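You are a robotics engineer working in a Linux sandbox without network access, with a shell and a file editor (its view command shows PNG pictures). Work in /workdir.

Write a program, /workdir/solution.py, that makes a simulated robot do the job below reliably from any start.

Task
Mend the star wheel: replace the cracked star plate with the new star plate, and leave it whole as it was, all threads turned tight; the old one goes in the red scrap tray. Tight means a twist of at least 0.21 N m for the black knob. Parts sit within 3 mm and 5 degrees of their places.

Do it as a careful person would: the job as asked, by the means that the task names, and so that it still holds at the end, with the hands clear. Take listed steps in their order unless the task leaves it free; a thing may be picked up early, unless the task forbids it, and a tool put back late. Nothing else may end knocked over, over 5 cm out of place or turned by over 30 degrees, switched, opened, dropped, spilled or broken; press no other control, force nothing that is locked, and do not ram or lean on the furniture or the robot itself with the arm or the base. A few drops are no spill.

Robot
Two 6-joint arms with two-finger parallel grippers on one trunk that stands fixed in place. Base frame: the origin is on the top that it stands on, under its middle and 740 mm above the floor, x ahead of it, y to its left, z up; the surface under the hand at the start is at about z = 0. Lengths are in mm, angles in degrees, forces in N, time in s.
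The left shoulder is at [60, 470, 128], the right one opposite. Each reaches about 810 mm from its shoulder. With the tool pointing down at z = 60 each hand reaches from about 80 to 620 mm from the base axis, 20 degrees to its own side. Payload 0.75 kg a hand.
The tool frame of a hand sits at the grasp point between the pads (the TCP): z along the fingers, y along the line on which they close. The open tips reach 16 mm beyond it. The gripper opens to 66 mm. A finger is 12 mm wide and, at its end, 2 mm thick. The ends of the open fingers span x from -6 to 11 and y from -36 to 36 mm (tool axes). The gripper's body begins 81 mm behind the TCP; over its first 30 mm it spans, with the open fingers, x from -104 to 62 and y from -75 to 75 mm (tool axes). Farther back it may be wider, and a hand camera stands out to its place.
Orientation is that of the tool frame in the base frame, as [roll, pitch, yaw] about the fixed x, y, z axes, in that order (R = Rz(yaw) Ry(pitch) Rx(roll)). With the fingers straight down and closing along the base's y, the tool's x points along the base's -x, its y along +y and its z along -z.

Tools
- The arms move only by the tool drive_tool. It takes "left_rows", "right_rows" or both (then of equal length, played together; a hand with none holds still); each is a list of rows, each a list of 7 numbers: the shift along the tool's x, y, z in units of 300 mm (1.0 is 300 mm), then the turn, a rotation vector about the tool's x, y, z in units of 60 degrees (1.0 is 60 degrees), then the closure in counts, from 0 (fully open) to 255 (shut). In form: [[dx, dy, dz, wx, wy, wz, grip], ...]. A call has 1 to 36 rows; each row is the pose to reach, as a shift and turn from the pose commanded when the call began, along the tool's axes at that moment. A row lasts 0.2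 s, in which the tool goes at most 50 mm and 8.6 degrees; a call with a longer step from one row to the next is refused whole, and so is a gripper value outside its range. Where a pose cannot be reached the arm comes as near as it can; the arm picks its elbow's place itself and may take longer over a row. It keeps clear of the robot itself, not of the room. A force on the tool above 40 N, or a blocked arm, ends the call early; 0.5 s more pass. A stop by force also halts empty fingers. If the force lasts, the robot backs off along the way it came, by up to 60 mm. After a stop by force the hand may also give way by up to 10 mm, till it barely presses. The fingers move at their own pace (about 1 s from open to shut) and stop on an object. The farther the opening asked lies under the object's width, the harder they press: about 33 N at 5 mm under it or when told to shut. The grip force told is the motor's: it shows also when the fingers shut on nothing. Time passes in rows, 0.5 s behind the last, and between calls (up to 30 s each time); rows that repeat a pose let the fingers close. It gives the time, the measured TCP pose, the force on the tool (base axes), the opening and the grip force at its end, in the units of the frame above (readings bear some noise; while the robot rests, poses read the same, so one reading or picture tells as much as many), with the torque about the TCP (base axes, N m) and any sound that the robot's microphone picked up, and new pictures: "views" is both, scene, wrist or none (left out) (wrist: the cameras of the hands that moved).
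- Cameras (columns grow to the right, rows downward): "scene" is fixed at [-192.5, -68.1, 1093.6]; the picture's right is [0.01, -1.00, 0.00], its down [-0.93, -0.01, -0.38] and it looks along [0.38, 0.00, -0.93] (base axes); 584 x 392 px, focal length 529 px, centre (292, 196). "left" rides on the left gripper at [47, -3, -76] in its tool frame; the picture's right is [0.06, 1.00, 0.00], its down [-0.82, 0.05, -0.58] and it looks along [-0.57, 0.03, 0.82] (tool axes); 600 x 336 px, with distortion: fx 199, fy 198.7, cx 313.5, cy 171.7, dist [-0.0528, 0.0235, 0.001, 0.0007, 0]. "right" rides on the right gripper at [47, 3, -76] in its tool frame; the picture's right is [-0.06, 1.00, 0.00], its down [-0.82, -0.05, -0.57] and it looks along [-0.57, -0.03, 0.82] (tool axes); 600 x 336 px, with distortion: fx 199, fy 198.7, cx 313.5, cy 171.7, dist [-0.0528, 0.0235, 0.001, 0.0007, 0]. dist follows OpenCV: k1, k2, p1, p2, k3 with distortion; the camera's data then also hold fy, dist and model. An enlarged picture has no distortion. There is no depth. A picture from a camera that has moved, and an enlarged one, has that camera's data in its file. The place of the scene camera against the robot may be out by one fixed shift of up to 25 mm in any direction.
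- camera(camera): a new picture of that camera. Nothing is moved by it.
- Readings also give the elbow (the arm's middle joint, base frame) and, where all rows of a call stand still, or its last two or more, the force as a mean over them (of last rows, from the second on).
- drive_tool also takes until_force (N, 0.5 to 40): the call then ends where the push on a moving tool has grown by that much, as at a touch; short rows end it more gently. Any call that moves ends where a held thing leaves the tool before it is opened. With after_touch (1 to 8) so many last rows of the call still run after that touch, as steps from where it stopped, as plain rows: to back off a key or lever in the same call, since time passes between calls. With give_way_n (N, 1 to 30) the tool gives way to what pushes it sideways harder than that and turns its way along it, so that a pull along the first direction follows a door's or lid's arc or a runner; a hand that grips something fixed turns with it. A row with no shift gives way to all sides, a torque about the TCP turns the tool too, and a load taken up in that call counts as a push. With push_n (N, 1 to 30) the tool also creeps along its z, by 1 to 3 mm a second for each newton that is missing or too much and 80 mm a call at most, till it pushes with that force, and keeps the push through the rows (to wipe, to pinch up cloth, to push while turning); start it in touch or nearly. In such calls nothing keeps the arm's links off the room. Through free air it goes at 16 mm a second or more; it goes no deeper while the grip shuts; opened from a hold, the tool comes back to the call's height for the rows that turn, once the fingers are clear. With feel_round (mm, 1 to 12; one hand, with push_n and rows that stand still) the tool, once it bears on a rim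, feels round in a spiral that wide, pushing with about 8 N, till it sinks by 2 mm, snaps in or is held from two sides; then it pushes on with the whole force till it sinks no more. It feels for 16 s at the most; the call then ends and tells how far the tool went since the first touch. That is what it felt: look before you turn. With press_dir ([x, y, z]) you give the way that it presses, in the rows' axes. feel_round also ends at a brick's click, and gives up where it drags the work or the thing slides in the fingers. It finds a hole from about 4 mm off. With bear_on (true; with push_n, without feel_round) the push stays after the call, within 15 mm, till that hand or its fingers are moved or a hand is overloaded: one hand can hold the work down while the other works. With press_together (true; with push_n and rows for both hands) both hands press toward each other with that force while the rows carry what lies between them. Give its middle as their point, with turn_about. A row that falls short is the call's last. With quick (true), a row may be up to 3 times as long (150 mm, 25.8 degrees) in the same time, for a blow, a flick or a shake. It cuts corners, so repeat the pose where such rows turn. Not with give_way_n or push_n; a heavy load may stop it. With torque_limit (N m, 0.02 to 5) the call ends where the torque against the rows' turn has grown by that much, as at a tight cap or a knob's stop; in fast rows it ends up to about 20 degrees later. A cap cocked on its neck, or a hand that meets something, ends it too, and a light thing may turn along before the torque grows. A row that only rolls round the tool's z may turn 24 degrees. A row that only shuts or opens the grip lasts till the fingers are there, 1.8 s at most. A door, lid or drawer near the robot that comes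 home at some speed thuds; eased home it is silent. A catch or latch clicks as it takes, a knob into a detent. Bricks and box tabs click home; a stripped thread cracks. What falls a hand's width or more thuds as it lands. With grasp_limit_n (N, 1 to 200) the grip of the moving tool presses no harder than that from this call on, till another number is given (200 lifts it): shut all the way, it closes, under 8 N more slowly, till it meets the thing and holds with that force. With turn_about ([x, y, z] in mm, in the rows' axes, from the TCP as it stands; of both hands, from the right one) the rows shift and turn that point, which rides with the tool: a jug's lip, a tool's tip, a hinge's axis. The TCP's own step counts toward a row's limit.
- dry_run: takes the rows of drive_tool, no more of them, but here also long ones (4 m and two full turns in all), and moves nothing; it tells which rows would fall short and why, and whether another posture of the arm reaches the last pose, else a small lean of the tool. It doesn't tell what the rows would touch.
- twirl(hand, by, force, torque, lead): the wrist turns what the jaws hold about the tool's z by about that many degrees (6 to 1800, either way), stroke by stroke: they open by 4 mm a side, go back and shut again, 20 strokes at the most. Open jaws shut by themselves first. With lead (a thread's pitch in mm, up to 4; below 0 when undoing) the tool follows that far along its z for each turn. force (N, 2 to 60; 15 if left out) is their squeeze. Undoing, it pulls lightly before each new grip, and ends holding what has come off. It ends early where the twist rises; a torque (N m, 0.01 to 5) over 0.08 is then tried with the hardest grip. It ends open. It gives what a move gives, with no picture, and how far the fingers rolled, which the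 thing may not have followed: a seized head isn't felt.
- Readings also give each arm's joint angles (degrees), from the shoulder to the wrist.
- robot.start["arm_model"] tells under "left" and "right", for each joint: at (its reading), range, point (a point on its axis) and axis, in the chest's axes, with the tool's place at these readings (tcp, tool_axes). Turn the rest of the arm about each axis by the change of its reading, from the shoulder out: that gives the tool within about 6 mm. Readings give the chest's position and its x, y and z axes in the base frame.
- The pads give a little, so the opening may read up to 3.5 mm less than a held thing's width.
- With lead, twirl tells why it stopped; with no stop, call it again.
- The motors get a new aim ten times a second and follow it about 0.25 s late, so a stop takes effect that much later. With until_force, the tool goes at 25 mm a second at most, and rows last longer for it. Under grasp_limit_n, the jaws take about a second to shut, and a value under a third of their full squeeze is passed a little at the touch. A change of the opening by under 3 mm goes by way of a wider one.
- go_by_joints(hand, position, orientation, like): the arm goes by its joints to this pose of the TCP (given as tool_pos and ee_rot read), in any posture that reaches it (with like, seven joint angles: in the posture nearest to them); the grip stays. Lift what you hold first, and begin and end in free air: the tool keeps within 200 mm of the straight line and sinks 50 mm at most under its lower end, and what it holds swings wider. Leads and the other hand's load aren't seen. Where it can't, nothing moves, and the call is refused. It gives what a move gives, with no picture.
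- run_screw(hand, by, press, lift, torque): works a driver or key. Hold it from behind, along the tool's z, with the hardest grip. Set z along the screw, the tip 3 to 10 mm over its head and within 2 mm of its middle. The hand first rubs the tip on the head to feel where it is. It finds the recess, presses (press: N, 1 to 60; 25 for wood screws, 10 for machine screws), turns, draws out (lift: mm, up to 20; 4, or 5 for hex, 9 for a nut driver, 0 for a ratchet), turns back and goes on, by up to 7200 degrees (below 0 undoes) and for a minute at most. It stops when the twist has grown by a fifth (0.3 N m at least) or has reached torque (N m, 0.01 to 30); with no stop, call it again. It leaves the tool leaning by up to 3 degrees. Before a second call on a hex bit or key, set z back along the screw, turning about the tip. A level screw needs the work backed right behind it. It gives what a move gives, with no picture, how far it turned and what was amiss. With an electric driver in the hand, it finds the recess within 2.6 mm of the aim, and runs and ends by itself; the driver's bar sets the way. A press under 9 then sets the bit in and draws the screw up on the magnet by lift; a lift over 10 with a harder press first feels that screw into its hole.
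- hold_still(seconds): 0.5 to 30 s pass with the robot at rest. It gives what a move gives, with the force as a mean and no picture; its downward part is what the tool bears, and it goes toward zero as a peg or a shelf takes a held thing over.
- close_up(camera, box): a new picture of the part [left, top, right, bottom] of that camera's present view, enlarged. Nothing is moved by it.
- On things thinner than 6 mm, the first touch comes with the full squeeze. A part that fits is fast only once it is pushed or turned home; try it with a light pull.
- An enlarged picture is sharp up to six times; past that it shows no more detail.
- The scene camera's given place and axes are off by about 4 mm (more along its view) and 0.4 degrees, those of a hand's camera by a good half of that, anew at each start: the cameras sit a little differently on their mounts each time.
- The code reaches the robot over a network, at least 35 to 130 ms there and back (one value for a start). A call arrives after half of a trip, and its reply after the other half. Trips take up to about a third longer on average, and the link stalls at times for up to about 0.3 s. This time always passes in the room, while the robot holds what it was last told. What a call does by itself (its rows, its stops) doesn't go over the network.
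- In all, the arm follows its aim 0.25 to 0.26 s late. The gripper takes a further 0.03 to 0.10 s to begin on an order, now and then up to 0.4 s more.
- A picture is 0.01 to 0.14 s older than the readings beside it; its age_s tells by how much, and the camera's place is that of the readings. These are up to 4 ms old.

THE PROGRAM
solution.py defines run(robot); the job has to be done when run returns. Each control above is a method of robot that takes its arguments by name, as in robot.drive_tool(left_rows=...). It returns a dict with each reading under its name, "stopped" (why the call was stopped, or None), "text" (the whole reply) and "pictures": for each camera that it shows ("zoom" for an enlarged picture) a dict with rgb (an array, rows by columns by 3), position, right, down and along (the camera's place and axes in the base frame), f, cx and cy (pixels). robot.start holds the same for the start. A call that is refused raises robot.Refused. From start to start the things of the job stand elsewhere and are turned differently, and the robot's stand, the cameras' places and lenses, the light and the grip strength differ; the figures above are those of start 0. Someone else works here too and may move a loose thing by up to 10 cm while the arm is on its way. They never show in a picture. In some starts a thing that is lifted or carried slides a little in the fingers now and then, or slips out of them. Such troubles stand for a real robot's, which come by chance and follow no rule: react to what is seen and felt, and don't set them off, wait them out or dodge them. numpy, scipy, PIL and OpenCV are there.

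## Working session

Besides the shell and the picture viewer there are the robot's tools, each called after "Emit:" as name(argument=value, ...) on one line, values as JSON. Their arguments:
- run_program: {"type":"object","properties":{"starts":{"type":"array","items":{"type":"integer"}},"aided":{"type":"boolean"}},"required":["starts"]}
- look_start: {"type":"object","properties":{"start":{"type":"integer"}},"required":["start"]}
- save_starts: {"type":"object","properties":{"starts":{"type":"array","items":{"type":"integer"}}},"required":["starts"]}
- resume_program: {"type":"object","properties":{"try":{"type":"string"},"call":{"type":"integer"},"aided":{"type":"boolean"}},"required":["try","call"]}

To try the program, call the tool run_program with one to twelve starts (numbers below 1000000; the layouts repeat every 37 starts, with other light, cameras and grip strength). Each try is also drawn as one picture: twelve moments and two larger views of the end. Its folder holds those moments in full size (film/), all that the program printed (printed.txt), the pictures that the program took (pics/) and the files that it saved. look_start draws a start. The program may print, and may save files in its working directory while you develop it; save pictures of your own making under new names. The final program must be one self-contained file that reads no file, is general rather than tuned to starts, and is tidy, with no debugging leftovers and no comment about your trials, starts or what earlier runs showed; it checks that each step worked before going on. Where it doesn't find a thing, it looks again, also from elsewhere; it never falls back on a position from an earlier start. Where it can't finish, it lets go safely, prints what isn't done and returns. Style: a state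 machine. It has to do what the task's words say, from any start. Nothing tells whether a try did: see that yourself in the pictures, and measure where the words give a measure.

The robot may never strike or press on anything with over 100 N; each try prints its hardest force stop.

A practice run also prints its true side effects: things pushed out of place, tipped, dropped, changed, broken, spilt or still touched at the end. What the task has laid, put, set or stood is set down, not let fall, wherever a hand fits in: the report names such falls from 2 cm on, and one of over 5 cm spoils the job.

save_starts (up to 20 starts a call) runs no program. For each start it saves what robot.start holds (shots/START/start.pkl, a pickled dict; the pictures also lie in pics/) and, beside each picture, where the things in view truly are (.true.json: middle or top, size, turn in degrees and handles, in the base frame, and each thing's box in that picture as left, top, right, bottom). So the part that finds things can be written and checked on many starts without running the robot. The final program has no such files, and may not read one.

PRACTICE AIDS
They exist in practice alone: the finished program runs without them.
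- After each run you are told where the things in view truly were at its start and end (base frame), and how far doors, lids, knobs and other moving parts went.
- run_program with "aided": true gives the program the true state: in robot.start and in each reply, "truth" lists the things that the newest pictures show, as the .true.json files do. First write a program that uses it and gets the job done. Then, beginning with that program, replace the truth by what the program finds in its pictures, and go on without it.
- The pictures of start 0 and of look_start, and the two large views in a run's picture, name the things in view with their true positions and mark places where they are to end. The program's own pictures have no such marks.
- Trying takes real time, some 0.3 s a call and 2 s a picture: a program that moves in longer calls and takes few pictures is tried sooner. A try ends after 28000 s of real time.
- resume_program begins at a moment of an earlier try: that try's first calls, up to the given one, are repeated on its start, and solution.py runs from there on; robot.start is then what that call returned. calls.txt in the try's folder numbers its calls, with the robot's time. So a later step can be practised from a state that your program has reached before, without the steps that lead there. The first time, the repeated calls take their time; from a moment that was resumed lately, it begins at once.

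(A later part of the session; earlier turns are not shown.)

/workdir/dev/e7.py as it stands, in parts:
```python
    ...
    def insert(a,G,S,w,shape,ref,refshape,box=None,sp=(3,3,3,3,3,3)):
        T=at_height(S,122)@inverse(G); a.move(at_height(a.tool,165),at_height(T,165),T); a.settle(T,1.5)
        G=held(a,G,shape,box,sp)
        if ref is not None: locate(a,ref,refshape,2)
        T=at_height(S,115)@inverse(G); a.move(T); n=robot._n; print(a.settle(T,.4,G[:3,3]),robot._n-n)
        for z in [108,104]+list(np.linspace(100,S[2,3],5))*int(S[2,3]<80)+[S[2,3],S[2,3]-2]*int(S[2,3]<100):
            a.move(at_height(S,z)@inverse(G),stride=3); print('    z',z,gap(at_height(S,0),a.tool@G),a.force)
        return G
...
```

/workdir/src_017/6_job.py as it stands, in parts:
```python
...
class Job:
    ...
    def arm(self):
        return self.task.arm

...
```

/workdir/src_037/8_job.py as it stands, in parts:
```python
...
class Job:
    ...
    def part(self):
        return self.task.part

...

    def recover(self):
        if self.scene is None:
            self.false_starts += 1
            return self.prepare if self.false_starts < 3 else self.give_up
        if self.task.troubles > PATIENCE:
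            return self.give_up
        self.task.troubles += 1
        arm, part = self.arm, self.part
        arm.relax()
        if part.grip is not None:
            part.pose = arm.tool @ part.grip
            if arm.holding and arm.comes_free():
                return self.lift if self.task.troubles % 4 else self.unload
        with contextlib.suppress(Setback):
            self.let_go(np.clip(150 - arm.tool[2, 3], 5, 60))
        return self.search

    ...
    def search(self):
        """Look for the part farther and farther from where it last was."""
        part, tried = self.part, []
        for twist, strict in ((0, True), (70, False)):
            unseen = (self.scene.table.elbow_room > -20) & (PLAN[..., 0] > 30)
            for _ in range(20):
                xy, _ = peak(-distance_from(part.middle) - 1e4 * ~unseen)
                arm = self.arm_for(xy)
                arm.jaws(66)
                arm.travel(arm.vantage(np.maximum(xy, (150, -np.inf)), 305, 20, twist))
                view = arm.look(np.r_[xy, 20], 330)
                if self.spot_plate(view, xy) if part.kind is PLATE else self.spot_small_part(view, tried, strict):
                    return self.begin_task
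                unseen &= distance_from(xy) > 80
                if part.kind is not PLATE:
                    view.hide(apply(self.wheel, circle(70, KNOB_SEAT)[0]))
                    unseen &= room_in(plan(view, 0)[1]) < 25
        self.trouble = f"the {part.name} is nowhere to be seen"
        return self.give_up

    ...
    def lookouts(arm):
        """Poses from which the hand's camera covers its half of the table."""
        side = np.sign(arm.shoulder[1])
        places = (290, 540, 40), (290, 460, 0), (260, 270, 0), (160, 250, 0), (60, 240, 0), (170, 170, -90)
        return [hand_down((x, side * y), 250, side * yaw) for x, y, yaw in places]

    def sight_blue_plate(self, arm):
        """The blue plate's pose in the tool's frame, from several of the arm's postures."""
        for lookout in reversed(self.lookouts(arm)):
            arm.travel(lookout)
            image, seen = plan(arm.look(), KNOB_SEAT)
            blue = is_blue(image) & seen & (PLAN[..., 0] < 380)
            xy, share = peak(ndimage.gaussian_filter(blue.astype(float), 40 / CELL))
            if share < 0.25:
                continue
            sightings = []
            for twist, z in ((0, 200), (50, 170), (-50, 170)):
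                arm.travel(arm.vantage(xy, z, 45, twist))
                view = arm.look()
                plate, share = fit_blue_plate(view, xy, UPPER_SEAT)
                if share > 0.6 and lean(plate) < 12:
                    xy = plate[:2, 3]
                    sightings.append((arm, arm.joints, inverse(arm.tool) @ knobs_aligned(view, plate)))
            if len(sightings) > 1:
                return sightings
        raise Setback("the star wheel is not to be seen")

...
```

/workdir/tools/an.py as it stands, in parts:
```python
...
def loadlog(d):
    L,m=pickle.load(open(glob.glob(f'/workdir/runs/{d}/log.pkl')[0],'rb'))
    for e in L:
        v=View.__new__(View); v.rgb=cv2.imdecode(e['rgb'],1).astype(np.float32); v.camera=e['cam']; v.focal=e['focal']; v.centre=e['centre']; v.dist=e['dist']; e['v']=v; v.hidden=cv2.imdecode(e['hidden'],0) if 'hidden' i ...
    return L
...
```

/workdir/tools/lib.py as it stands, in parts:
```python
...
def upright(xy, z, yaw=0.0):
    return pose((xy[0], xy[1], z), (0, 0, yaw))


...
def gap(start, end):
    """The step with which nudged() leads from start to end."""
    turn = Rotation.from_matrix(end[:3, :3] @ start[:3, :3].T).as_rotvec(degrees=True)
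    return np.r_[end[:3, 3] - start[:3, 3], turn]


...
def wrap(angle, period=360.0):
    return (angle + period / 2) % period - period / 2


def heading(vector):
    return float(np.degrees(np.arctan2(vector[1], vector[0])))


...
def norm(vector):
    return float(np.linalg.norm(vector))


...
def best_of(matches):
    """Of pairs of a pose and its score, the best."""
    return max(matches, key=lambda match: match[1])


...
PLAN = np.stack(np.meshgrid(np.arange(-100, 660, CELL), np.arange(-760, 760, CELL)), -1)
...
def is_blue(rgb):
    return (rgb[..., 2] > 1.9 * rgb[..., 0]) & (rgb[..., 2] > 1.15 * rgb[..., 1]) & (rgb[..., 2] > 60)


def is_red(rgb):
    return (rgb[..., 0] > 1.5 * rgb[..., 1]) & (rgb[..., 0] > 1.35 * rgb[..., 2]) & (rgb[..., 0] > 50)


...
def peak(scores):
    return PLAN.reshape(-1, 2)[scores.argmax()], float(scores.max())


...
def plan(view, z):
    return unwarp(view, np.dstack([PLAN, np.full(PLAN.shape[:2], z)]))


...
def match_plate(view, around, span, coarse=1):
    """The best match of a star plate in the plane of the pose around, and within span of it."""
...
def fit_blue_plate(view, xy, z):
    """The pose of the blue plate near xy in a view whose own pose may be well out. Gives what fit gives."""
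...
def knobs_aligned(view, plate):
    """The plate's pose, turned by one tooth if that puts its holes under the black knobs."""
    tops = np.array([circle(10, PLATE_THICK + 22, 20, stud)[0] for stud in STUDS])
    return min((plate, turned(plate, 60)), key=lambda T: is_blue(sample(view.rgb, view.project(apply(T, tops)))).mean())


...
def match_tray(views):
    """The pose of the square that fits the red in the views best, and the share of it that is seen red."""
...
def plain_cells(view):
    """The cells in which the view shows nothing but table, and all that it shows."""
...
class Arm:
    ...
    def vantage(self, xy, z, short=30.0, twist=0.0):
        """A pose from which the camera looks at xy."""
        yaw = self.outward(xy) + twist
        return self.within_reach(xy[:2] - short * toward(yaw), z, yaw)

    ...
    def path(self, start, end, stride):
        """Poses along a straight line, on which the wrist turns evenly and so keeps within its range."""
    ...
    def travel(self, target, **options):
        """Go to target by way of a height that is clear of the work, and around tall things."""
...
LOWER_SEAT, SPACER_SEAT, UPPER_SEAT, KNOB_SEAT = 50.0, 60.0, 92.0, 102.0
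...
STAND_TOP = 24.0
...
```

View /tmp/a.png

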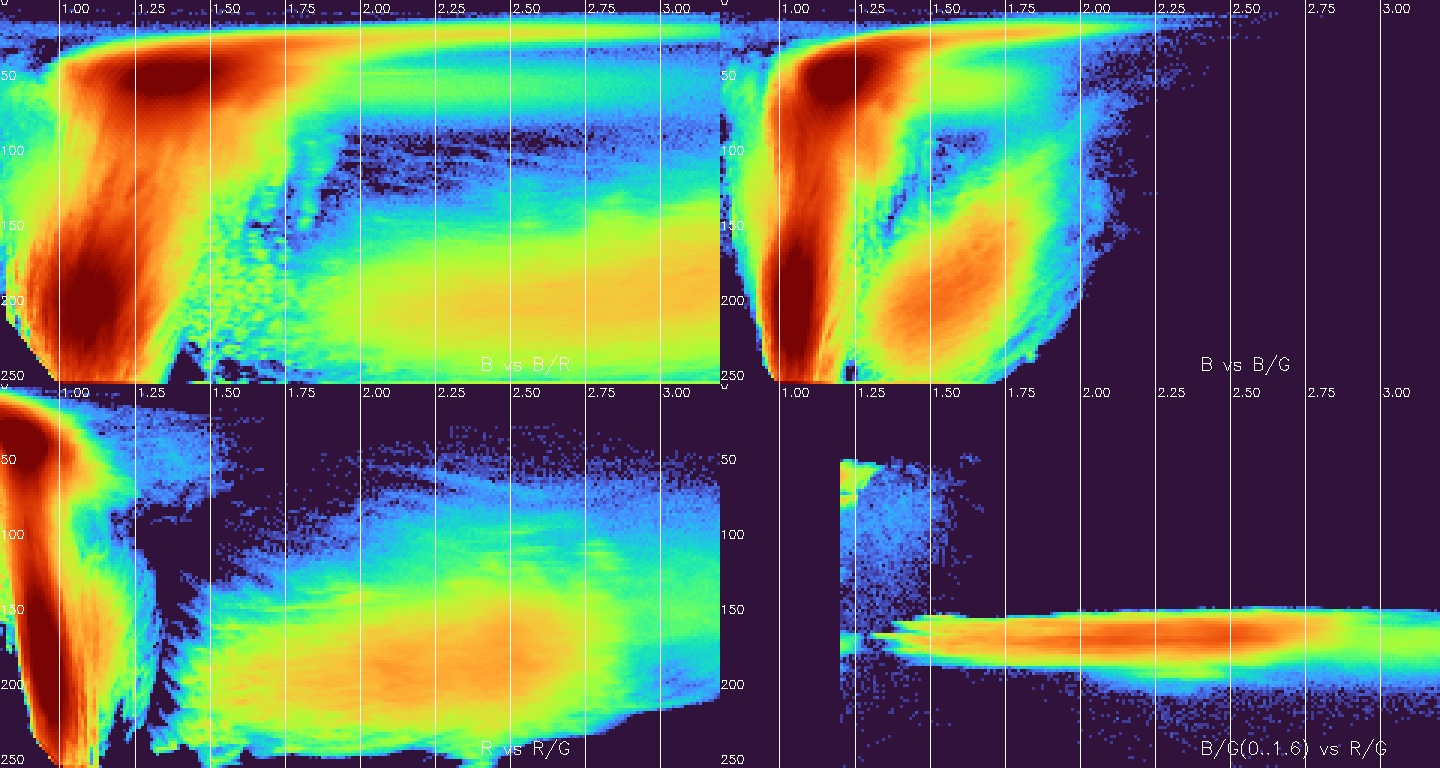

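```bash
cd /workdir && python3 - <<'E'
import re
s=open('src/4_table.py').read()
s=s.replace("""    return (rgb[..., 2] > 1.9 * rgb[..., 0]) & (rgb[..., 2] > 1.15 * rgb[..., 1]) & (rgb[..., 2] > 60)
""","""    red, green, blue = np.moveaxis(rgb, -1, 0)
    return (blue > 1.3 * red + 33) & (blue > 1.15 * green) & (blue > 60)
""")
s=s.replace("""    return (rgb[..., 0] > 1.5 * rgb[..., 1]) & (rgb[..., 0] > 1.35 * rgb[..., 2]) & (rgb[..., 0] > 50)
""","""    red, green, blue = np.moveaxis(rgb, -1, 0)
    return (red > 1.2 * green + 22) & (red > 1.2 * blue) & (blue > 0.7 * green)
""")
open('src/4_table.py','w').write(s)
E
./mk.sh; cat > /tmp/c4.py <<'E'
import sys; sys.path.insert(0,'/workdir/tools')
from an import *
import lib,os
nb,nr=lib.is_blue,lib.is_red
ob=lambda rgb:(rgb[..., 2] > 1.9 * rgb[..., 0]) & (rgb[..., 2] > 1.15 * rgb[..., 1]) & (rgb[..., 2] > 60)
orr=lambda rgb:(rgb[..., 0] > 1.5 * rgb[..., 1]) & (rgb[..., 0] > 1.35 * rgb[..., 2]) & (rgb[..., 0] > 50)
ds=sorted(glob.glob('/workdir/runs/03[5-7]_start*'))[int(sys.argv[1])::2]
for d in ds:
    try: L=loadlog(os.path.basename(d))
    except Exception as e: print(d,e); continue
    out=[]
    xy=None
    for e in L:
        if e['by']!='sight_blue_plate': continue
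        v=e['v']
        if e['cam'][2,3]>300:
            image,seen=plan(v,KNOB_SEAT); r=[]
            for f in (ob,nb):
                xy,sh=peak(ndimage.gaussian_filter((f(image)&seen&(PLAN[...,0]<380)).astype(float),20)); r.append(sh)
            out.append('[%.2f>%.2f]'%tuple(r))
        else:
            r=[]
            for f in (ob,nb):
                lib.is_blue=f
                T,sh=fit_blue_plate(v,xy,UPPER_SEAT); r.append((knobs_aligned(v,T),sh))
            g=gap(r[0][0],r[1][0]); g[5]=wrap(heading(r[0][0][:3,0])-heading(r[1][0][:3,0]),120)
            out.append('%.2f>%.2f(%.1f,%.1f)'%(r[0][1],r[1][1],norm(g[:3]),g[5]))
    vs=[e['v'] for e in L if e['by']=='survey']
    vt=[e['v'] for e in L if e['by']=='sight_tray']
    for V in (vs,vt[:3],vt[3:6]):
      if V:
        r=[]
        for f in (orr,nr):
            lib.is_red=f; r.append(match_tray(V))
        out.append('T%.2f>%.2f(%.0f)'%(r[0][1],r[1][1],norm(gap(r[0][0],r[1][0]))))
    print(os.path.basename(d),*out,flush=True)
E
export OMP_NUM_THREADS=1 OPENBLAS_NUM_THREADS=1; (timeout 560 python3 /tmp/c4.py 0 > /tmp/o0 2>&1 & timeout 560 python3 /tmp/c4.py 1 > /tmp/o1 2>&1; wait); cat /tmp/o0 /tmp/o1
```

```text
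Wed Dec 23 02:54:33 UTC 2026
035_start160 [0.63>0.63] 0.89>0.90(0.0,0.0) 0.94>0.94(0.0,0.0) 0.90>0.90(0.0,-0.1) [0.63>0.63] 0.92>0.92(0.0,0.0) 0.93>0.93(0.0,-0.0) 0.97>0.97(0.0,0.0) T0.97>0.99(0) T0.21>0.23(2) T0.26>0.27(2)
035_start162 [0.61>0.61] 0.91>0.91(0.0,-0.0) 0.97>0.97(0.0,-0.0) 0.94>0.94(0.0,0.0) [0.63>0.63] 0.93>0.93(0.0,-0.0) 0.95>0.95(0.0,0.0) 0.91>0.91(0.0,0.0) T0.98>0.99(0) T0.20>0.21(0) T0.29>0.31(0)
035_start164 [0.58>0.60] 0.91>0.91(0.0,-0.0) 0.94>0.94(0.0,-0.0) 0.89>0.89(0.0,0.0) [0.60>0.60] 0.92>0.92(0.0,-0.0) 0.91>0.91(0.0,0.0) 0.93>0.93(0.0,0.0) T0.98>0.99(0) T0.12>0.14(0) T0.28>0.31(0)
035_start166 [0.62>0.63] 0.90>0.90(0.0,-0.0) 0.95>0.95(0.0,0.0) 0.93>0.93(0.0,0.0) [0.62>0.62] 0.92>0.92(0.0,0.0) 0.95>0.95(0.0,0.0) 0.94>0.94(0.0,-0.0) T0.96>0.98(2) T0.23>0.25(2) T0.26>0.28(2)
035_start168 [0.49>0.50] 0.92>0.92(0.0,0.0) 0.96>0.96(0.0,0.0) 0.91>0.91(0.0,-0.0) [0.52>0.53] 0.92>0.92(0.0,-0.0) 0.89>0.89(0.0,0.0) 0.92>0.92(0.0,-0.0) T0.99>0.99(0) T0.32>0.35(0) T0.29>0.30(0)
035_start170 [0.60>0.61] 0.89>0.89(0.0,0.0) 0.96>0.96(0.0,0.0) 0.93>0.93(0.0,0.0) [0.64>0.64] 0.97>0.97(0.0,-0.0) 0.91>0.91(0.0,0.1) 0.96>0.96(0.0,-0.0) T0.98>0.98(0) T0.20>0.22(0) T0.25>0.29(0)
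036_start148 [0.64>0.63] 0.91>0.91(0.0,0.0) 0.97>0.97(0.0,-0.0) 0.91>0.91(0.0,-0.0) [0.60>0.61] 0.94>0.94(0.0,-0.0) 0.94>0.94(0.0,0.0) 0.94>0.94(0.0,-0.0) T0.98>0.99(0) T0.24>0.25(0) T0.29>0.31(0)
036_start150 [0.60>0.61] 0.93>0.93(0.0,-0.0) 0.99>0.98(0.0,-0.0) 0.93>0.92(0.0,0.0) [0.61>0.61] 0.90>0.90(0.0,-0.0) 0.94>0.94(0.0,0.0) 0.94>0.94(0.0,-0.0) T0.97>0.98(2) T0.21>0.22(0) T0.29>0.30(0)
036_start164 [0.59>0.60] 0.88>0.88(0.0,0.0) 0.95>0.95(0.0,0.0) 0.89>0.89(0.0,0.0) [0.60>0.60] 0.91>0.91(0.0,0.0) 0.91>0.91(0.0,0.0) 0.93>0.93(0.0,-0.0) T0.98>0.99(0) T0.06>0.08(0) T0.28>0.30(0)
036_start17 [0.59>0.61] 0.88>0.88(0.0,0.0) 0.95>0.95(0.0,-0.0) 0.94>0.95(0.0,0.0) [0.64>0.64] 0.90>0.90(0.0,0.0) 0.93>0.93(0.0,-0.0) 0.92>0.92(0.0,-0.0) T0.98>0.99(0) T0.27>0.28(2) T0.29>0.32(0)
036_start43 [0.60>0.61] 0.88>0.88(0.0,0.0) 0.95>0.95(0.0,0.0) 0.92>0.92(0.0,0.0) [0.61>0.61] 0.90>0.90(0.0,0.0) 0.92>0.92(0.0,0.0) 0.96>0.96(0.0,0.0) T0.97>0.98(0) T0.30>0.31(0) T0.30>0.32(0)
036_start83 [0.32>0.55] 0.93>0.93(0.0,0.0) 0.95>0.96(0.0,-0.0) 0.90>0.90(0.0,0.0) [0.60>0.61] 0.92>0.92(0.0,0.0) 0.94>0.94(0.0,-0.0) 0.91>0.91(0.0,0.0) T0.98>0.99(0) T0.27>0.29(2) T0.30>0.33(2)
037_start148 [0.64>0.64] 0.91>0.91(0.0,-0.0) 0.98>0.98(0.0,0.0) 0.92>0.92(0.0,0.0) [0.60>0.60] 0.93>0.93(0.0,0.0) 0.93>0.93(0.0,0.0) 0.94>0.94(0.0,-0.0) T0.97>0.99(0) T0.24>0.26(0) T0.28>0.31(0)
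037_start152 [0.61>0.66] 0.91>0.91(0.0,0.0) 0.96>0.96(0.0,0.0) 0.95>0.95(0.0,0.0) [0.63>0.62] 0.96>0.96(0.0,0.0) 0.92>0.92(0.0,0.0) 0.93>0.93(0.0,0.0) T0.95>0.97(0) T0.15>0.26(2) T0.25>0.30(0)
037_start154 [0.60>0.61] 0.86>0.86(0.0,-0.0) 0.93>0.93(0.0,-0.0) 0.94>0.94(0.0,0.0) [0.63>0.62] 0.90>0.90(0.0,0.0) 0.94>0.94(0.0,0.0) 0.94>0.94(0.0,0.0) T0.99>0.99(0) T0.26>0.28(0) T0.29>0.31(2)
037_start156 [0.46>0.58] 0.93>0.93(0.0,0.0) 0.97>0.97(0.0,0.0) 0.92>0.92(0.0,0.0) [0.58>0.59] 0.90>0.90(0.0,0.0) 0.90>0.90(0.0,0.0) 0.97>0.97(0.0,-0.0) T0.98>0.99(0) T0.25>0.27(2) T0.30>0.35(2)
037_start158 [0.54>0.56] 0.91>0.90(0.0,0.0) 0.96>0.96(0.0,-0.0) 0.93>0.93(0.0,0.0) [0.51>0.51] 0.96>0.96(0.0,-0.0) 0.95>0.95(0.0,0.0) 0.92>0.92(0.0,-0.0) T0.98>0.99(2) T0.27>0.33(0) T0.29>0.31(0)
037_start197 [0.62>0.62] 0.89>0.89(0.0,-0.0) 0.95>0.95(0.0,-0.0) 0.93>0.93(0.0,-0.1) [0.65>0.65] 0.90>0.90(0.0,-0.0) 0.91>0.90(0.0,-0.0) 0.93>0.93(0.0,-0.0) T0.98>0.99(0) T0.25>0.29(0) T0.21>0.30(2)
035_start161 [0.62>0.62] 0.90>0.90(0.0,0.0) 0.96>0.96(0.0,-0.0) 0.91>0.91(0.0,-0.0) [0.61>0.61] 0.94>0.94(0.0,0.0) 0.93>0.93(0.0,0.0) 0.94>0.94(0.0,0.0) T0.96>0.97(0)
035_start163 [0.47>0.48] 0.93>0.93(0.0,0.0) 0.97>0.97(0.0,0.0) 0.89>0.89(0.0,-0.0) [0.54>0.54] 0.95>0.95(0.0,0.0) 0.91>0.91(0.0,-0.0) 0.92>0.92(0.0,0.0) T0.99>0.99(0) T0.24>0.26(0) T0.30>0.32(0)
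035_start165 [0.60>0.60] 0.90>0.90(0.0,0.0) 0.95>0.95(0.0,-0.0) 0.91>0.91(0.0,-0.0) [0.64>0.64] 0.90>0.90(0.0,0.0) 0.93>0.93(0.0,-0.0) 0.92>0.92(0.0,-0.0) T0.98>0.99(0) T0.09>0.11(0) T0.30>0.32(0)
035_start167 [0.58>0.58] 0.90>0.90(0.0,0.0) 0.97>0.97(0.0,-0.0) 0.91>0.91(0.0,0.0) [0.57>0.59] 0.93>0.93(0.0,0.0) 0.89>0.90(0.0,0.0) 0.94>0.94(0.0,0.0) T0.99>0.99(0) T0.24>0.25(0) T0.30>0.32(0)
035_start169 [0.55>0.56] 0.91>0.91(0.0,0.0) 0.95>0.95(0.0,0.0) 0.92>0.92(0.0,-0.0) [0.51>0.51] 0.93>0.93(0.0,0.0) 0.91>0.91(0.0,0.0) 0.91>0.91(0.0,0.0) T0.98>0.98(0) T0.30>0.32(2) T0.28>0.31(0)
035_start171 [0.60>0.61] 0.89>0.89(0.0,0.0) 0.97>0.97(0.0,0.0) 0.94>0.94(0.0,-0.0) [0.61>0.61] 0.93>0.93(0.0,-0.0) 0.93>0.93(0.0,0.0) 0.92>0.92(0.0,-0.0) T0.96>0.97(0) T0.17>0.19(0) T0.26>0.29(0)
036_start149 [0.57>0.58] 0.91>0.91(0.0,0.0) 0.95>0.95(0.0,-0.0) 0.93>0.93(0.0,0.0) [0.62>0.62] 0.91>0.91(0.0,0.0) 0.95>0.95(0.0,-0.0) 0.95>0.96(0.0,0.0) T0.99>0.99(0) T0.27>0.28(0) T0.30>0.33(0)
036_start161 [0.62>0.61] 0.93>0.93(0.0,-0.0) 0.97>0.97(0.0,0.0) 0.92>0.92(0.0,0.0) [0.60>0.60] 0.91>0.91(0.0,-0.0) 0.95>0.95(0.0,0.0) 0.93>0.93(0.0,-0.0) T0.97>0.98(0) T0.20>0.21(0) T0.28>0.30(2)
036_start167 [0.58>0.57] 0.93>0.93(0.0,0.0) 0.97>0.97(0.0,-0.0) 0.92>0.92(0.0,-0.0) [0.58>0.59] 0.94>0.94(0.0,0.0) 0.91>0.91(0.0,-0.0) 0.95>0.95(0.0,-0.0) T0.98>0.98(0) T0.21>0.22(0) T0.29>0.33(2)
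036_start21 [0.51>0.52] 0.88>0.87(0.0,-0.0) 0.94>0.94(0.0,0.0) 0.93>0.93(0.0,0.0) [0.52>0.52] 0.92>0.92(0.0,0.0) 0.94>0.94(0.0,0.0) 0.92>0.92(0.0,0.0) T0.98>0.98(0) T0.29>0.31(0) T0.28>0.31(0)
036_start57 [0.49>0.51] 0.92>0.92(0.0,0.0) 0.97>0.97(0.0,0.0) 0.89>0.89(0.0,-0.0) [0.49>0.49] 0.92>0.92(0.0,0.0) 0.91>0.91(0.0,-0.0) 0.95>0.95(0.0,0.0) T1.00>1.00(0) T0.27>0.29(0) T0.32>0.34(0)
036_start9 [0.58>0.61] 0.89>0.89(0.0,-0.0) 0.94>0.94(0.0,0.0) 0.90>0.90(0.0,-0.0) [0.58>0.60] 0.92>0.92(0.0,0.0) 0.92>0.92(0.0,0.0) 0.93>0.93(0.0,0.0) T0.97>0.99(2) T0.25>0.28(0) T0.29>0.31(2)
037_start151 [0.59>0.61] 0.90>0.90(0.0,-0.0) 0.96>0.95(0.0,0.0) 0.93>0.93(0.0,0.0) [0.62>0.62] 0.91>0.91(0.0,-0.0) 0.95>0.95(0.0,0.0) 0.93>0.93(0.0,0.0) T0.97>0.98(0) T0.08>0.10(0) T0.28>0.31(0)
037_start153 [0.61>0.61] 0.91>0.91(0.0,-0.0) 0.96>0.96(0.0,-0.0) 0.95>0.95(0.0,0.0) [0.63>0.62] 0.91>0.91(0.0,-0.0) 0.94>0.94(0.0,-0.0) 0.91>0.91(0.0,-0.0) T0.98>0.98(0) T0.22>0.24(0) T0.26>0.30(0)
037_start155 [0.60>0.62] 0.88>0.88(0.0,0.0) 0.95>0.95(0.0,-0.0) 0.91>0.91(0.0,0.0) [0.60>0.60] 0.91>0.91(0.0,0.0) 0.86>0.86(0.0,0.0) 0.96>0.96(0.0,0.0) T0.99>0.99(0) T0.25>0.27(2) T0.30>0.32(0)
037_start157 [0.57>0.60] 0.88>0.88(0.0,-0.0) 0.94>0.94(0.0,-0.0) 0.90>0.90(0.0,0.0) [0.64>0.63] 0.94>0.94(0.0,-0.0) 0.93>0.93(0.0,0.0) 0.95>0.95(0.0,-0.0) T0.97>0.99(0) T0.15>0.17(0) T0.29>0.31(0)
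037_start159 [0.59>0.61] 0.86>0.86(0.0,-0.0) 0.93>0.93(0.0,0.0) 0.95>0.95(0.0,0.0) [0.63>0.63] 0.94>0.94(0.0,0.0) 0.94>0.94(0.0,0.0) 0.94>0.94(0.0,-0.0) T0.98>0.99(0) T0.27>0.29(0) T0.28>0.32(0)
037_start198 [0.63>0.63] 0.89>0.89(0.0,0.0) 0.96>0.96(0.0,-0.0) 0.91>0.91(0.0,-0.0) [0.60>0.60] 0.93>0.92(0.0,0.0) 0.94>0.94(0.0,0.0) 0.96>0.96(0.0,-0.0) T0.97>0.99(0) T0.24>0.26(0) T0.25>0.29(2)
```

```bash
cd /workdir && python3 - <<'E'
s=open('src/8_job.py').read()
s=s.replace("""        for lookout in reversed(self.lookouts(arm)):
            arm.travel(lookout)
            image, seen""","""        *outer, inner = self.lookouts(arm)
        for lookout in (inner, arm.vantage(np.array([200, 0]), 250), *reversed(outer)):
            arm.travel(lookout)
            image, seen""")
open('src/8_job.py','w').write(s)
E
./mk.sh; cat dev/dbg2.py; sed -n 1,40p runs/037_start156/out.txt
```

```text
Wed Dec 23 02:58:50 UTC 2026


import pickle, traceback, io, zlib, time, sys
np.set_printoptions(suppress=True,precision=2,linewidth=200)
LOG=[]; SEEKS=[]
_look=Arm.look
def look(self,*a,**k):
    v=_look(self,*a,**k)
    LOG.append(dict(side=self.side,rgb=cv2.imencode('.png',v.rgb.astype(np.uint8))[1],cam=v.camera,focal=v.focal,centre=v.centre,dist=v.dist,read=self.read,tool=self.tool,joints=self.joints,offsets=self.offsets,mount=self.mount,width=self.width,n=self.robot._n,hidden=cv2.imencode('.png',v.hidden)[1],by=sys._getframe(1).f_code.co_name))
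    v.k=len(LOG)-1
    return v
Arm.look=look
_note=Arm.note
def note(self,r,aimed=None):
    out=_note(self,r,aimed)
    known=('tool_pos','ee_rot','wrist_force','wrist_torque','width','grasp_force','joint angles','elbow','chest','joints allow','mean force','clock','stops so far','taken')
    extra=[l[:110] for l in r['text'].split('\n') if not any(k in l.split(':')[0] for k in known)]
    print('      .',self.robot._n,r['clock'],self.side[0],self.tool[:3,3],'tw',round(self.twist(self.tool)),'ln',round(lean(self.tool),1),'w',self.width,'F',r[self.side+'_wrist_force'],self.torque)
    if extra and r is not self.robot.start: print('   !!',self.robot._n,r['clock'],self.side,self.tool[:3,3],self.width,extra)
    return out
Arm.note=note
_seek=seek
def seek(view,shape,guess,span,spread):
    T,s=_seek(view,shape,guess,span,spread)
    print('    seek',getattr(view,'k',None),sys._getframe(1).f_code.co_name,shape.__name__,round(s,2),gap(guess,T),'->',T[:3,3],round(lean(T),1))
    SEEKS.append((getattr(view,'k',None),sys._getframe(1).f_code.co_name,shape.__name__,view.camera,guess,span,spread,T,s))
    return T,s
def tilt_of(T): return round(float(np.degrees(np.arccos(np.clip(T[2,2],-1,1)))))
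_identify=identify
def identify(view,kind,place,strict):
    t=time.time(); T=_identify(view,kind,place,strict)
    print('    IDENT',view.k,place,None if T is None else (kind.middle(T),tilt_of(T)),round(time.time()-t,1))
    SEEKS.append((view.k,'identify',kind.shape.__name__,place,T))
    return T
_find_plate=find_plate
def find_plate(view,*a):
    t=time.time(); T=_find_plate(view,*a)
    print('    FINDP',view.k,a[0],None if T is None else (PLATE.middle(T),tilt_of(T)),round(time.time()-t,1))
    SEEKS.append((view.k,'find_plate',a,T))
    return T
def shared(rb): return dict(rb=rb,PLATE=PLATE,SPACER=SPACER,KNOB=KNOB,PH=PLATE.hold,SH=SPACER.hold,KH=KNOB.hold,Arm=Arm,Chain=Chain,Part=Part,Task=Task,Scene=Scene,Table=Table)
def dump(job,state):
    rb=job.arms[0].robot; ids={id(v):k for k,v in shared(rb).items()}
    f=io.BytesIO(); p=pickle.Pickler(f); 
    class Pk(pickle.Pickler):
        def persistent_id(self,o): return ids.get(id(o))
    Pk(f).dump((job.__dict__,state)); open(f'state_{rb._n+BASE}.z','wb').write(zlib.compress(f.getvalue()))
RESUME=None; BASE=0
def hook(job,name): pass
def jobrun(robot):
    rb=robot
    if RESUME:
        class Up(pickle.Unpickler):
            def persistent_load(self,k): return shared(rb)[k]
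        d,name=Up(io.BytesIO(zlib.decompress(RESUME))).load()
        self=Job.__new__(Job); self.__dict__=d; state=getattr(self,name)
    else:
        self=Job(robot); state=self.prepare
    while state:
        print('STATE',state.__name__,rb._n,self.task if self.tasks else '',self.spot if self.tasks and state.__name__=='lay' else '',
              (self.part.middle,tilt_of(self.part.pose),'hold',180-tilt_of(self.task.hold)) if state.__name__=='pick' else '')
        if state.__name__=='search':
            found={}
            for c in ('scene',self.arm.side):
                for t in rb.camera(camera=c).get('truth',[]):
                    if 'centre' in t and self.part.name.split()[0] in t['name'] and not any(norm(o.middle-t['centre'])<9 for o in self.scene.parts if o is not self.part): found[tuple(t['centre'])]=t.get('tilt')
            print('   TRUTH',self.part.name,found,'last',self.part.middle)
        if state.__name__ in ('search','begin_task'): dump(self,state.__name__)
        hook(self,state.__name__)
        try: state=state()
        except Setback as e:
            self.trouble=str(e); print('SETBACK',rb._n,str(e)[:75],[f.name for f in traceback.extract_tb(e.__traceback__)][1:4]); state=self.recover
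_run=jobrun
def run(robot):
    out=sys.stdout; sys.stdout=open('out.txt','w',buffering=1)
    try: _run(robot)
    except Exception: print(traceback.format_exc()[-1500:]); out.write('EXC\n')
    sys.stdout=out
    pickle.dump((LOG,SEEKS),open('log.pkl','wb'))
      . 1 0.0 r [287.6 -31.3 272. ] tw -62 ln 1.0 w 66.1 F [0.1, 0.0, -0.4] -0.02
      . 1 0.0 l [294.4 195.9 273.2] tw 49 ln 0.9 w 66.2 F [0.2, 0.1, 0.8] 0.0
STATE prepare 1   
      . 2 4.0 r [ 277.3 -472.   249.1] tw 0 ln 0.8 w 66.1 F [4.8, 0.3, 3.1] 0.0
      . 3 7.0 l [276.7 468.2 248.4] tw 0 ln 0.9 w 66.2 F [4.1, -0.3, 2.3] -0.03
      . 4 9.6 r [ 278.1 -469.   126.7] tw 0 ln 0.8 w 66.1 F [0.7, -0.2, 2.3] 0.0
      . 6 12.5 l [278.6 470.3 127.4] tw 0 ln 0.3 w 66.2 F [0.1, 0.4, 2.8] 0.02
STATE find_wheel 7   
      . 8 17.8 r [ 168.8 -172.   242.1] tw 21 ln 1.2 w 66.1 F [-0.6, -4.1, -2.9] -0.01
      . 10 20.2 r [186.8 -15.4 198.7] tw 0 ln 0.4 w 66.1 F [-2.0, -8.5, -3.5] 0.02
      . 12 23.6 r [206.9  18.1 167.5] tw 54 ln 0.5 w 66.1 F [-2.2, -9.7, -3.0] -0.01
      . 14 28.8 r [137.1  32.7 163. ] tw -54 ln 0.7 w 66.1 F [0.7, -1.1, -3.0] 0.0
      . 16 34.1 r [ 278.  -471.1  244.9] tw 0 ln 1.9 w 66.1 F [-3.1, 0.6, -3.1] -0.02
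      . 17 39.1 l [169.6 171.8 243. ] tw -21 ln 1.5 w 66.2 F [-1.3, 4.5, -2.8] -0.01
      . 19 40.8 l [147.5 115.2 198.4] tw 0 ln 0.4 w 66.2 F [-1.1, 5.4, -2.4] 0.03
      . 21 44.3 l [125.1  83.9 169.1] tw 55 ln 0.4 w 66.2 F [0.0, 4.4, -0.6] -0.03
      . 23 49.4 l [196.1 105.3 169.4] tw -55 ln 0.1 w 66.2 F [-0.9, 2.3, -2.6] 0.01
      . 25 56.4 l [279.7 468.8 245. ] tw 0 ln 1.4 w 66.2 F [-3.1, -0.1, -3.1] 0.0
STATE survey 25   
      . 26 59.0 r [ 288.75 -540.23  248.29] tw -23 ln 0.4 w 66.1 F [-3.1, 0.9, -3.7] 0.03
      . 28 61.5 r [ 289.36 -461.03  254.22] tw -2 ln 1.0 w 66.1 F [1.1, 0.0, 1.0] 0.03
      . 30 64.0 r [ 260.49 -271.13  251.  ] tw -45 ln 0.6 w 66.1 F [-2.6, -3.8, -2.7] 0.03
      . 32 65.8 r [ 158.86 -249.46  250.29] tw -66 ln 0.9 w 66.1 F [0.9, 4.2, 2.2] 0.0
      . 34 67.7 r [  57.95 -240.38  249.75] tw -91 ln 0.3 w 66.1 F [-0.1, -2.0, 0.3] 0.03
      . 36 72.0 r [ 170.86 -168.29  245.66] tw 20 ln 1.0 w 66.1 F [-0.6, -3.7, -3.5] -0.03
      . 38 76.8 r [ 281.31 -470.48  246.07] tw 0 ln 1.0 w 66.1 F [-3.6, 0.9, -2.1] 0.04
      . 39 79.4 l [291.17 541.04 247.6 ] tw 24 ln 0.8 w 66.2 F [-2.9, -1.1, -3.3] 0.01
      . 41 81.8 l [288.11 460.82 249.83] tw 3 ln 0.2 w 66.2 F [1.0, 0.3, -1.3] 0.03
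      . 43 84.3 l [261.67 268.51 246.33] tw 45 ln 0.8 w 66.2 F [-2.1, 2.4, -2.8] -0.01
      . 45 86.2 l [160.18 252.37 249.67] tw 66 ln 0.2 w 66.2 F [2.4, -2.4, 1.9] -0.02
      . 47 88.0 l [ 58.95 239.26 247.25] tw 90 ln 0.8 w 66.2 F [1.5, 3.0, -1.9] -0.02
      . 49 92.3 l [169.78 167.9  245.31] tw -20 ln 0.9 w 66.2 F [-1.8, 4.7, -1.9] 0.01
      . 51 97.2 l [280.66 468.75 245.12] tw 0 ln 1.2 w 66.2 F [-3.6, -0.5, -2.5] 0.0
STATE begin_task 51 knob to the table  
      . 52 103.0 r [ 281.58 -470.78  251.31] tw 0 ln 0.3 w 66.1 F [1.1, -0.6, -1.1] 0.02
STATE check_spot 52 knob to the table  
      . 53 104.8 l [348.04 559.2  216.61] tw 0 ln 0.8 w 66.2 F [-4.1, -0.9, -1.5] 0.01
STATE take 54 knob to the table  
      . 55 106.2 l [348.64 559.98 216.45] tw 0 ln 0.6 w 41.9 F [-3.3, -2.3, -1.4] -0.05
STATE approach_knob 55 knob to the table  
```

```bash
cd /workdir && cat > /tmp/c5.py <<'E'
import glob,collections,numpy as np
D=collections.defaultdict(list)
for d in sorted(glob.glob('/workdir/runs/03[5-7]_start*')):
    st='';R=collections.defaultdict(dict)
    for l in open(d+'/out.txt'):
        w=l.split()
        if l.startswith('STATE'): st=w[1]+':'+' '.join(w[3:4])
        elif w and w[0]=='seek':
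            k=(w[2],w[3],st); R[k][w[1]]=max(R[k].get(w[1],0),float(w[4]))
    for k,v in R.items(): D[k].append((min(v.values()),np.median(list(v.values())),d[-12:]))
for k,v in sorted(D.items()):
    v.sort(); print(k,len(v),'median %.2f'%np.median([x[1] for x in v]),'worst medians',[round(x,2) for x in sorted(x[1] for x in v)[:3]],'mins',[(x[0],x[2].replace('start','')) for x in v[:3]])
E
python3 /tmp/c5.py | sed 's/np.float64//g' | cut -c1-220
cat > /tmp/c6.py <<'E'
import sys; sys.path.insert(0,'/workdir/tools')
from an import *
import os
for d in sorted(glob.glob('/workdir/runs/03[2-7]_start*'))[int(sys.argv[1])::2]:
    try: L=loadlog(os.path.basename(d))
    except Exception as e: continue
    vs=[e['v'] for e in L if e.get('by')=='survey']
    if not vs: continue
    w=[e for e in L if e['by']=='sight_blue_plate'][0]['v']
    image,seen=plan(w,KNOB_SEAT); c,_=peak(ndimage.gaussian_filter((is_blue(image)&seen&(PLAN[...,0]<380)).astype(float),20))
    P=[match_plate(v,upright(v.camera[:2,3],STAND_TOP),280) for v in vs]
    P=[(T,s) for T,s in P if norm(T[:2,3]-c)>140]
    T,s=best_of(P); other=max([s2 for T2,s2 in P if norm(T2[:2,3]-T[:2,3])>50]+[0])
    pl=[plain_cells(v) for v in vs]
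    print(os.path.basename(d),T[:2,3],round(s,2),round(other,2),'plain',*[round(sum(p.sum() for p,_ in q)/sum(s.sum() for _,s in q),2) for q in (pl[:6],pl[6:12])],flush=True)
E
export OMP_NUM_THREADS=1 OPENBLAS_NUM_THREADS=1; (timeout 500 python3 /tmp/c6.py 0 > /tmp/o0 2>&1 & timeout 500 python3 /tmp/c6.py 1 > /tmp/o1 2>&1; wait); cat /tmp/o0 /tmp/o1 | sed 's/\[.*\]//' | sort -k2 -n | awk '{printf "%s | ", $0} NR%3==0{print ""}'
```

```text
('measure_knob', 'ring_shape', 'approach_knob:knob') 36 median 0.91 worst medians [(0.8), (0.8), (0.86)] mins [(0.72, '035_163'), (0.78, '/036_43'), (0.78, '035_171')]
('measure_knob', 'ring_shape', 'screw:knob') 35 median 0.96 worst medians [(0.93), (0.93), (0.93)] mins [(0.75, '035_163'), (0.81, '035_169'), (0.82, '037_153')]
('measure_knob', 'ring_shape', 'unscrew:knob') 36 median 0.94 worst medians [(0.86), (0.86), (0.89)] mins [(0.79, '/036_17'), (0.8, '035_169'), (0.8, '035_163')]
('sight_load', 'knob_shape', 'lay:knob') 36 median 0.91 worst medians [(0.86), (0.87), (0.87)] mins [(0.82, '035_169'), (0.82, '037_148'), (0.82, '/036_43')]
('sight_load', 'knob_shape', 'lift:knob') 36 median 0.91 worst medians [(0.88), (0.89), (0.9)] mins [(0.82, '035_160'), (0.83, '035_169'), (0.83, '/036_17')]
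('sight_load', 'knob_shape', 'mount:knob') 35 median 0.92 worst medians [(0.86), (0.87), (0.88)] mins [(0.81, '037_153'), (0.84, '/036_17'), (0.84, '037_197')]
('sight_load', 'shape', 'lay:blue') 36 median 0.97 worst medians [(0.89), (0.92), (0.92)] mins [(0.89, '036_164'), (0.92, '/036_43'), (0.92, '037_151')]
('sight_load', 'shape', 'lift:blue') 36 median 0.96 worst medians [(0.92), (0.93), (0.94)] mins [(0.89, '035_169'), (0.93, '/036_43'), (0.93, '035_163')]
('sight_load', 'shape', 'lift:cracked') 35 median 0.96 worst medians [(0.9), (0.91), (0.91)] mins [(0.9, '035_164'), (0.91, '/036_21'), (0.91, '037_198')]
('sight_load', 'shape', 'lift:new') 35 median 0.97 worst medians [(0.85), (0.92), (0.93)] mins [(0.74, '037_159'), (0.92, '037_152'), (0.93, '035_169')]
('sight_load', 'shape', 'mount:blue') 35 median 0.96 worst medians [(0.9), (0.92), (0.93)] mins [(0.84, '/036_43'), (0.86, '035_169'), (0.86, '037_153')]
('sight_load', 'shape', 'mount:new') 35 median 0.96 worst medians [(0.92), (0.92), (0.93)] mins [(0.52, '/036_17'), (0.52, '036_161'), (0.77, '036_164')]
('sight_load', 'shape', 'scrap:cracked') 35 median 0.96 worst medians [(0.94), (0.94), (0.94)] mins [(0.94, '036_164'), (0.94, '037_154'), (0.94, '037_198')]
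('sight_load', 'spacer_shape', 'lay:spacer') 36 median 0.98 worst medians [(0.89), (0.95), (0.95)] mins [(0.78, '037_197'), (0.87, '035_169'), (0.89, '035_165')]
('sight_load', 'spacer_shape', 'lift:spacer') 36 median 0.99 worst medians [(0.96), (0.97), (0.98)] mins [(0.8, '035_164'), (0.86, '035_165'), (0.87, '037_155')]
('sight_load', 'spacer_shape', 'mount:spacer') 35 median 0.99 worst medians [(0.98), (0.98), (0.98)] mins [(0.93, '036_167'), (0.93, '037_158'), (0.95, '035_160')]
('sight_part', 'knob_shape', 'lay:knob') 36 median 0.94 worst medians [(0.81), (0.82), (0.85)] mins [(0.76, '/036_17'), (0.76, '/036_83'), (0.79, '035_163')]
('sight_part', 'knob_shape', 'pick:knob') 35 median 0.93 worst medians [(0.82), (0.84), (0.88)] mins [(0.01, '035_170'), (0.76, '035_163'), (0.78, '/036_43')]
('sight_part', 'shape', 'check_seat:blue') 35 median 0.87 worst medians [(0.79), (0.81), (0.82)] mins [(0.79, '035_169'), (0.81, '037_153'), (0.82, '036_161')]
('sight_part', 'shape', 'check_seat:new') 35 median 0.88 worst medians [(0.83), (0.85), (0.85)] mins [(0.83, '035_169'), (0.85, '/036_17'), (0.85, '/036_43')]
('sight_part', 'shape', 'check_tray:cracked') 35 median 0.85 worst medians [(0.84), (0.84), (0.84)] mins [(0.84, '/036_43'), (0.84, '/036_21'), (0.84, '037_159')]
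('sight_part', 'shape', 'lay:blue') 36 median 0.97 worst medians [(0.92), (0.93), (0.95)] mins [(0.92, '035_166'), (0.93, '035_169'), (0.95, '036_167')]
('sight_part', 'shape', 'pick:blue') 36 median 0.93 worst medians [(0.84), (0.86), (0.88)] mins [(0.18, '/036_17'), (0.8, '035_169'), (0.83, '035_161')]
('sight_part', 'shape', 'pick:cracked') 36 median 0.85 worst medians [(0.68), (0.7), (0.7)] mins [(0.54, '035_161'), (0.66, '037_151'), (0.66, '/036_17')]
('sight_part', 'shape', 'pick:new') 35 median 0.96 worst medians [(0.73), (0.76), (0.76)] mins [(0.73, '037_158'), (0.75, '035_163'), (0.76, '037_197')]
('sight_part', 'shape', 'size_up:blue') 35 median 0.97 worst medians [(0.92), (0.94), (0.95)] mins [(0.75, '/036_17'), (0.92, '035_166'), (0.94, '035_169')]
('sight_part', 'shape', 'size_up:new') 35 median 0.94 worst medians [(0.73), (0.75), (0.75)] mins [(0.73, '037_158'), (0.75, '035_166'), (0.75, 's/036_9')]
('sight_part', 'spacer_shape', 'check_seat:spacer') 35 median 0.83 worst medians [(0.75), (0.76), (0.76)] mins [(0.73, '037_156'), (0.74, '035_169'), (0.75, '/036_83')]
('sight_part', 'spacer_shape', 'lay:spacer') 36 median 0.89 worst medians [(0.83), (0.84), (0.85)] mins [(0.62, '037_197'), (0.79, '035_169'), (0.8, '037_151')]
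('sight_part', 'spacer_shape', 'pick:spacer') 36 median 0.86 worst medians [(0.81), (0.82), (0.82)] mins [(0.01, '035_169'), (0.02, '037_152'), (0.03, '037_153')]
('sight_wheel', 'hub_shape', 'size_up:new') 35 median 0.86 worst medians [(0.74), (0.79), (0.81)] mins [(0.74, '035_169'), (0.79, '/036_17'), (0.81, '/036_43')]
('sight_wheel', 'shape', 'approach_knob:knob') 36 median 0.95 worst medians [(0.93), (0.94), (0.94)] mins [(0.89, '035_169'), (0.91, '035_167'), (0.92, '037_197')]
('sight_wheel', 'shape', 'check_seat:blue') 11 median 0.94 worst medians [(0.88), (0.9), (0.9)] mins [(0.88, '035_169'), (0.9, '035_160'), (0.9, '035_165')]
('sight_wheel', 'shape', 'check_seat:new') 11 median 0.92 worst medians [(0.88), (0.9), (0.91)] mins [(0.88, '035_169'), (0.9, '035_165'), (0.91, '035_167')]
('sight_wheel', 'shape', 'check_seat:spacer') 35 median 0.92 worst medians [(0.89), (0.91), (0.91)] mins [(0.88, '035_169'), (0.88, '/036_43'), (0.88, '035_167')]
('sight_wheel', 'shape', 'mount:knob') 35 median 0.89 worst medians [(0.83), (0.84), (0.84)] mins [(0.78, '035_163'), (0.79, '036_164'), (0.81, '037_159')]
('sight_wheel', 'shape', 'mount:spacer') 35 median 0.86 worst medians [(0.81), (0.81), (0.83)] mins [(0.8, '037_153'), (0.8, '037_159'), (0.81, '/036_17')]
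('sight_wheel', 'shape', 'pick:blue') 36 median 0.95 worst medians [(0.91), (0.91), (0.92)] mins [(0.89, '035_161'), (0.89, '035_169'), (0.9, '036_164')]
('sight_wheel', 'shape', 'pick:cracked') 36 median 0.88 worst medians [(0.86), (0.86), (0.86)] mins [(0.81, '/036_21'), (0.82, '035_164'), (0.82, '037_156')]
('sight_wheel', 'shape', 'pick:spacer') 36 median 0.92 worst medians [(0.9), (0.9), (0.9)] mins [(0.86, '035_166'), (0.86, '037_153'), (0.87, '035_165')]
('sight_wheel', 'shape', 'screw:knob') 35 median 0.93 worst medians [(0.9), (0.91), (0.91)] mins [(0.5, '035_164'), (0.83, '037_151'), (0.84, '035_160')]
('sight_wheel', 'shape', 'size_up:blue') 35 median 0.88 worst medians [(0.85), (0.86), (0.86)] mins [(0.85, '037_197'), (0.86, '/036_43'), (0.86, '035_160')]
('sight_wheel', 'shape', 'unscrew:knob') 36 median 0.96 worst medians [(0.94), (0.95), (0.95)] mins [(0.85, '035_169'), (0.86, '035_163'), (0.89, '/036_43')]
032_start84  0.69 0.21 plain 0.58 0.7 | 032_start86  0.7 0.22 plain 0.62 0.66 | 032_start92  0.78 0.22 plain 0.58 0.71 | 
033_start111  0.78 0.2 plain 0.55 0.71 | 032_start96  0.8 0.22 plain 0.57 0.73 | 032_start94  0.81 0.23 plain 0.6 0.68 | 
032_start87  0.83 0.21 plain 0.57 0.72 | 032_start90  0.85 0.21 plain 0.6 0.69 | 032_start91  0.86 0.21 plain 0.61 0.64 | 
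032_start93  0.87 0.21 plain 0.62 0.61 | 032_start88  0.9 0.21 plain 0.6 0.7 | bash: 13388 Killed                     timeout 500 python3 /tmp/c6.py 1 > /tmp/o1 2>&1
bash: 13387 Killed                     timeout 500 python3 /tmp/c6.py 0 > /tmp/o0 2>&1
```

```bash
cd /workdir && python3 - <<'E'
s=open('src/8_job.py').read()
s=s.replace("""    def recover(self):
        if self.scene is None:""","""    def recover(self):
        print(f"Setback: {self.trouble}.")
        if self.scene is None:""")
s=s.replace("""        part, tried = self.part, []
        for twist""","""        part, tried = self.part, []
        print(f"Looking for the {part.name}.")
        for twist""")
open('src/8_job.py','w').write(s)
E
./mk.sh; cp -r src src_039; diff -r src src_037; df -h /workdir | tail -1
```

```text
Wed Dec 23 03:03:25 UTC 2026
diff -r src/4_table.py src_037/4_table.py
11,12c11
<     red, green, blue = np.moveaxis(rgb, -1, 0)
<     return (blue > 1.3 * red + 33) & (blue > 1.15 * green) & (blue > 60)
---
>     return (rgb[..., 2] > 1.9 * rgb[..., 0]) & (rgb[..., 2] > 1.15 * rgb[..., 1]) & (rgb[..., 2] > 60)
16,17c15
<     red, green, blue = np.moveaxis(rgb, -1, 0)
<     return (red > 1.2 * green + 22) & (red > 1.2 * blue) & (blue > 0.7 * green)
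---
>     return (rgb[..., 0] > 1.5 * rgb[..., 1]) & (rgb[..., 0] > 1.35 * rgb[..., 2]) & (rgb[..., 0] > 50)
diff -r src/8_job.py src_037/8_job.py
341d340
<         print(f"Setback: {self.trouble}.")
366d364
<         print(f"Looking for the {part.name}.")
406,407c404
<         *outer, inner = self.lookouts(arm)
<         for lookout in (inner, arm.vantage(np.array([200, 0]), 250), *reversed(outer)):
---
>         for lookout in reversed(self.lookouts(arm)):
/dev/vda        252G   29G   54G  35% /
```

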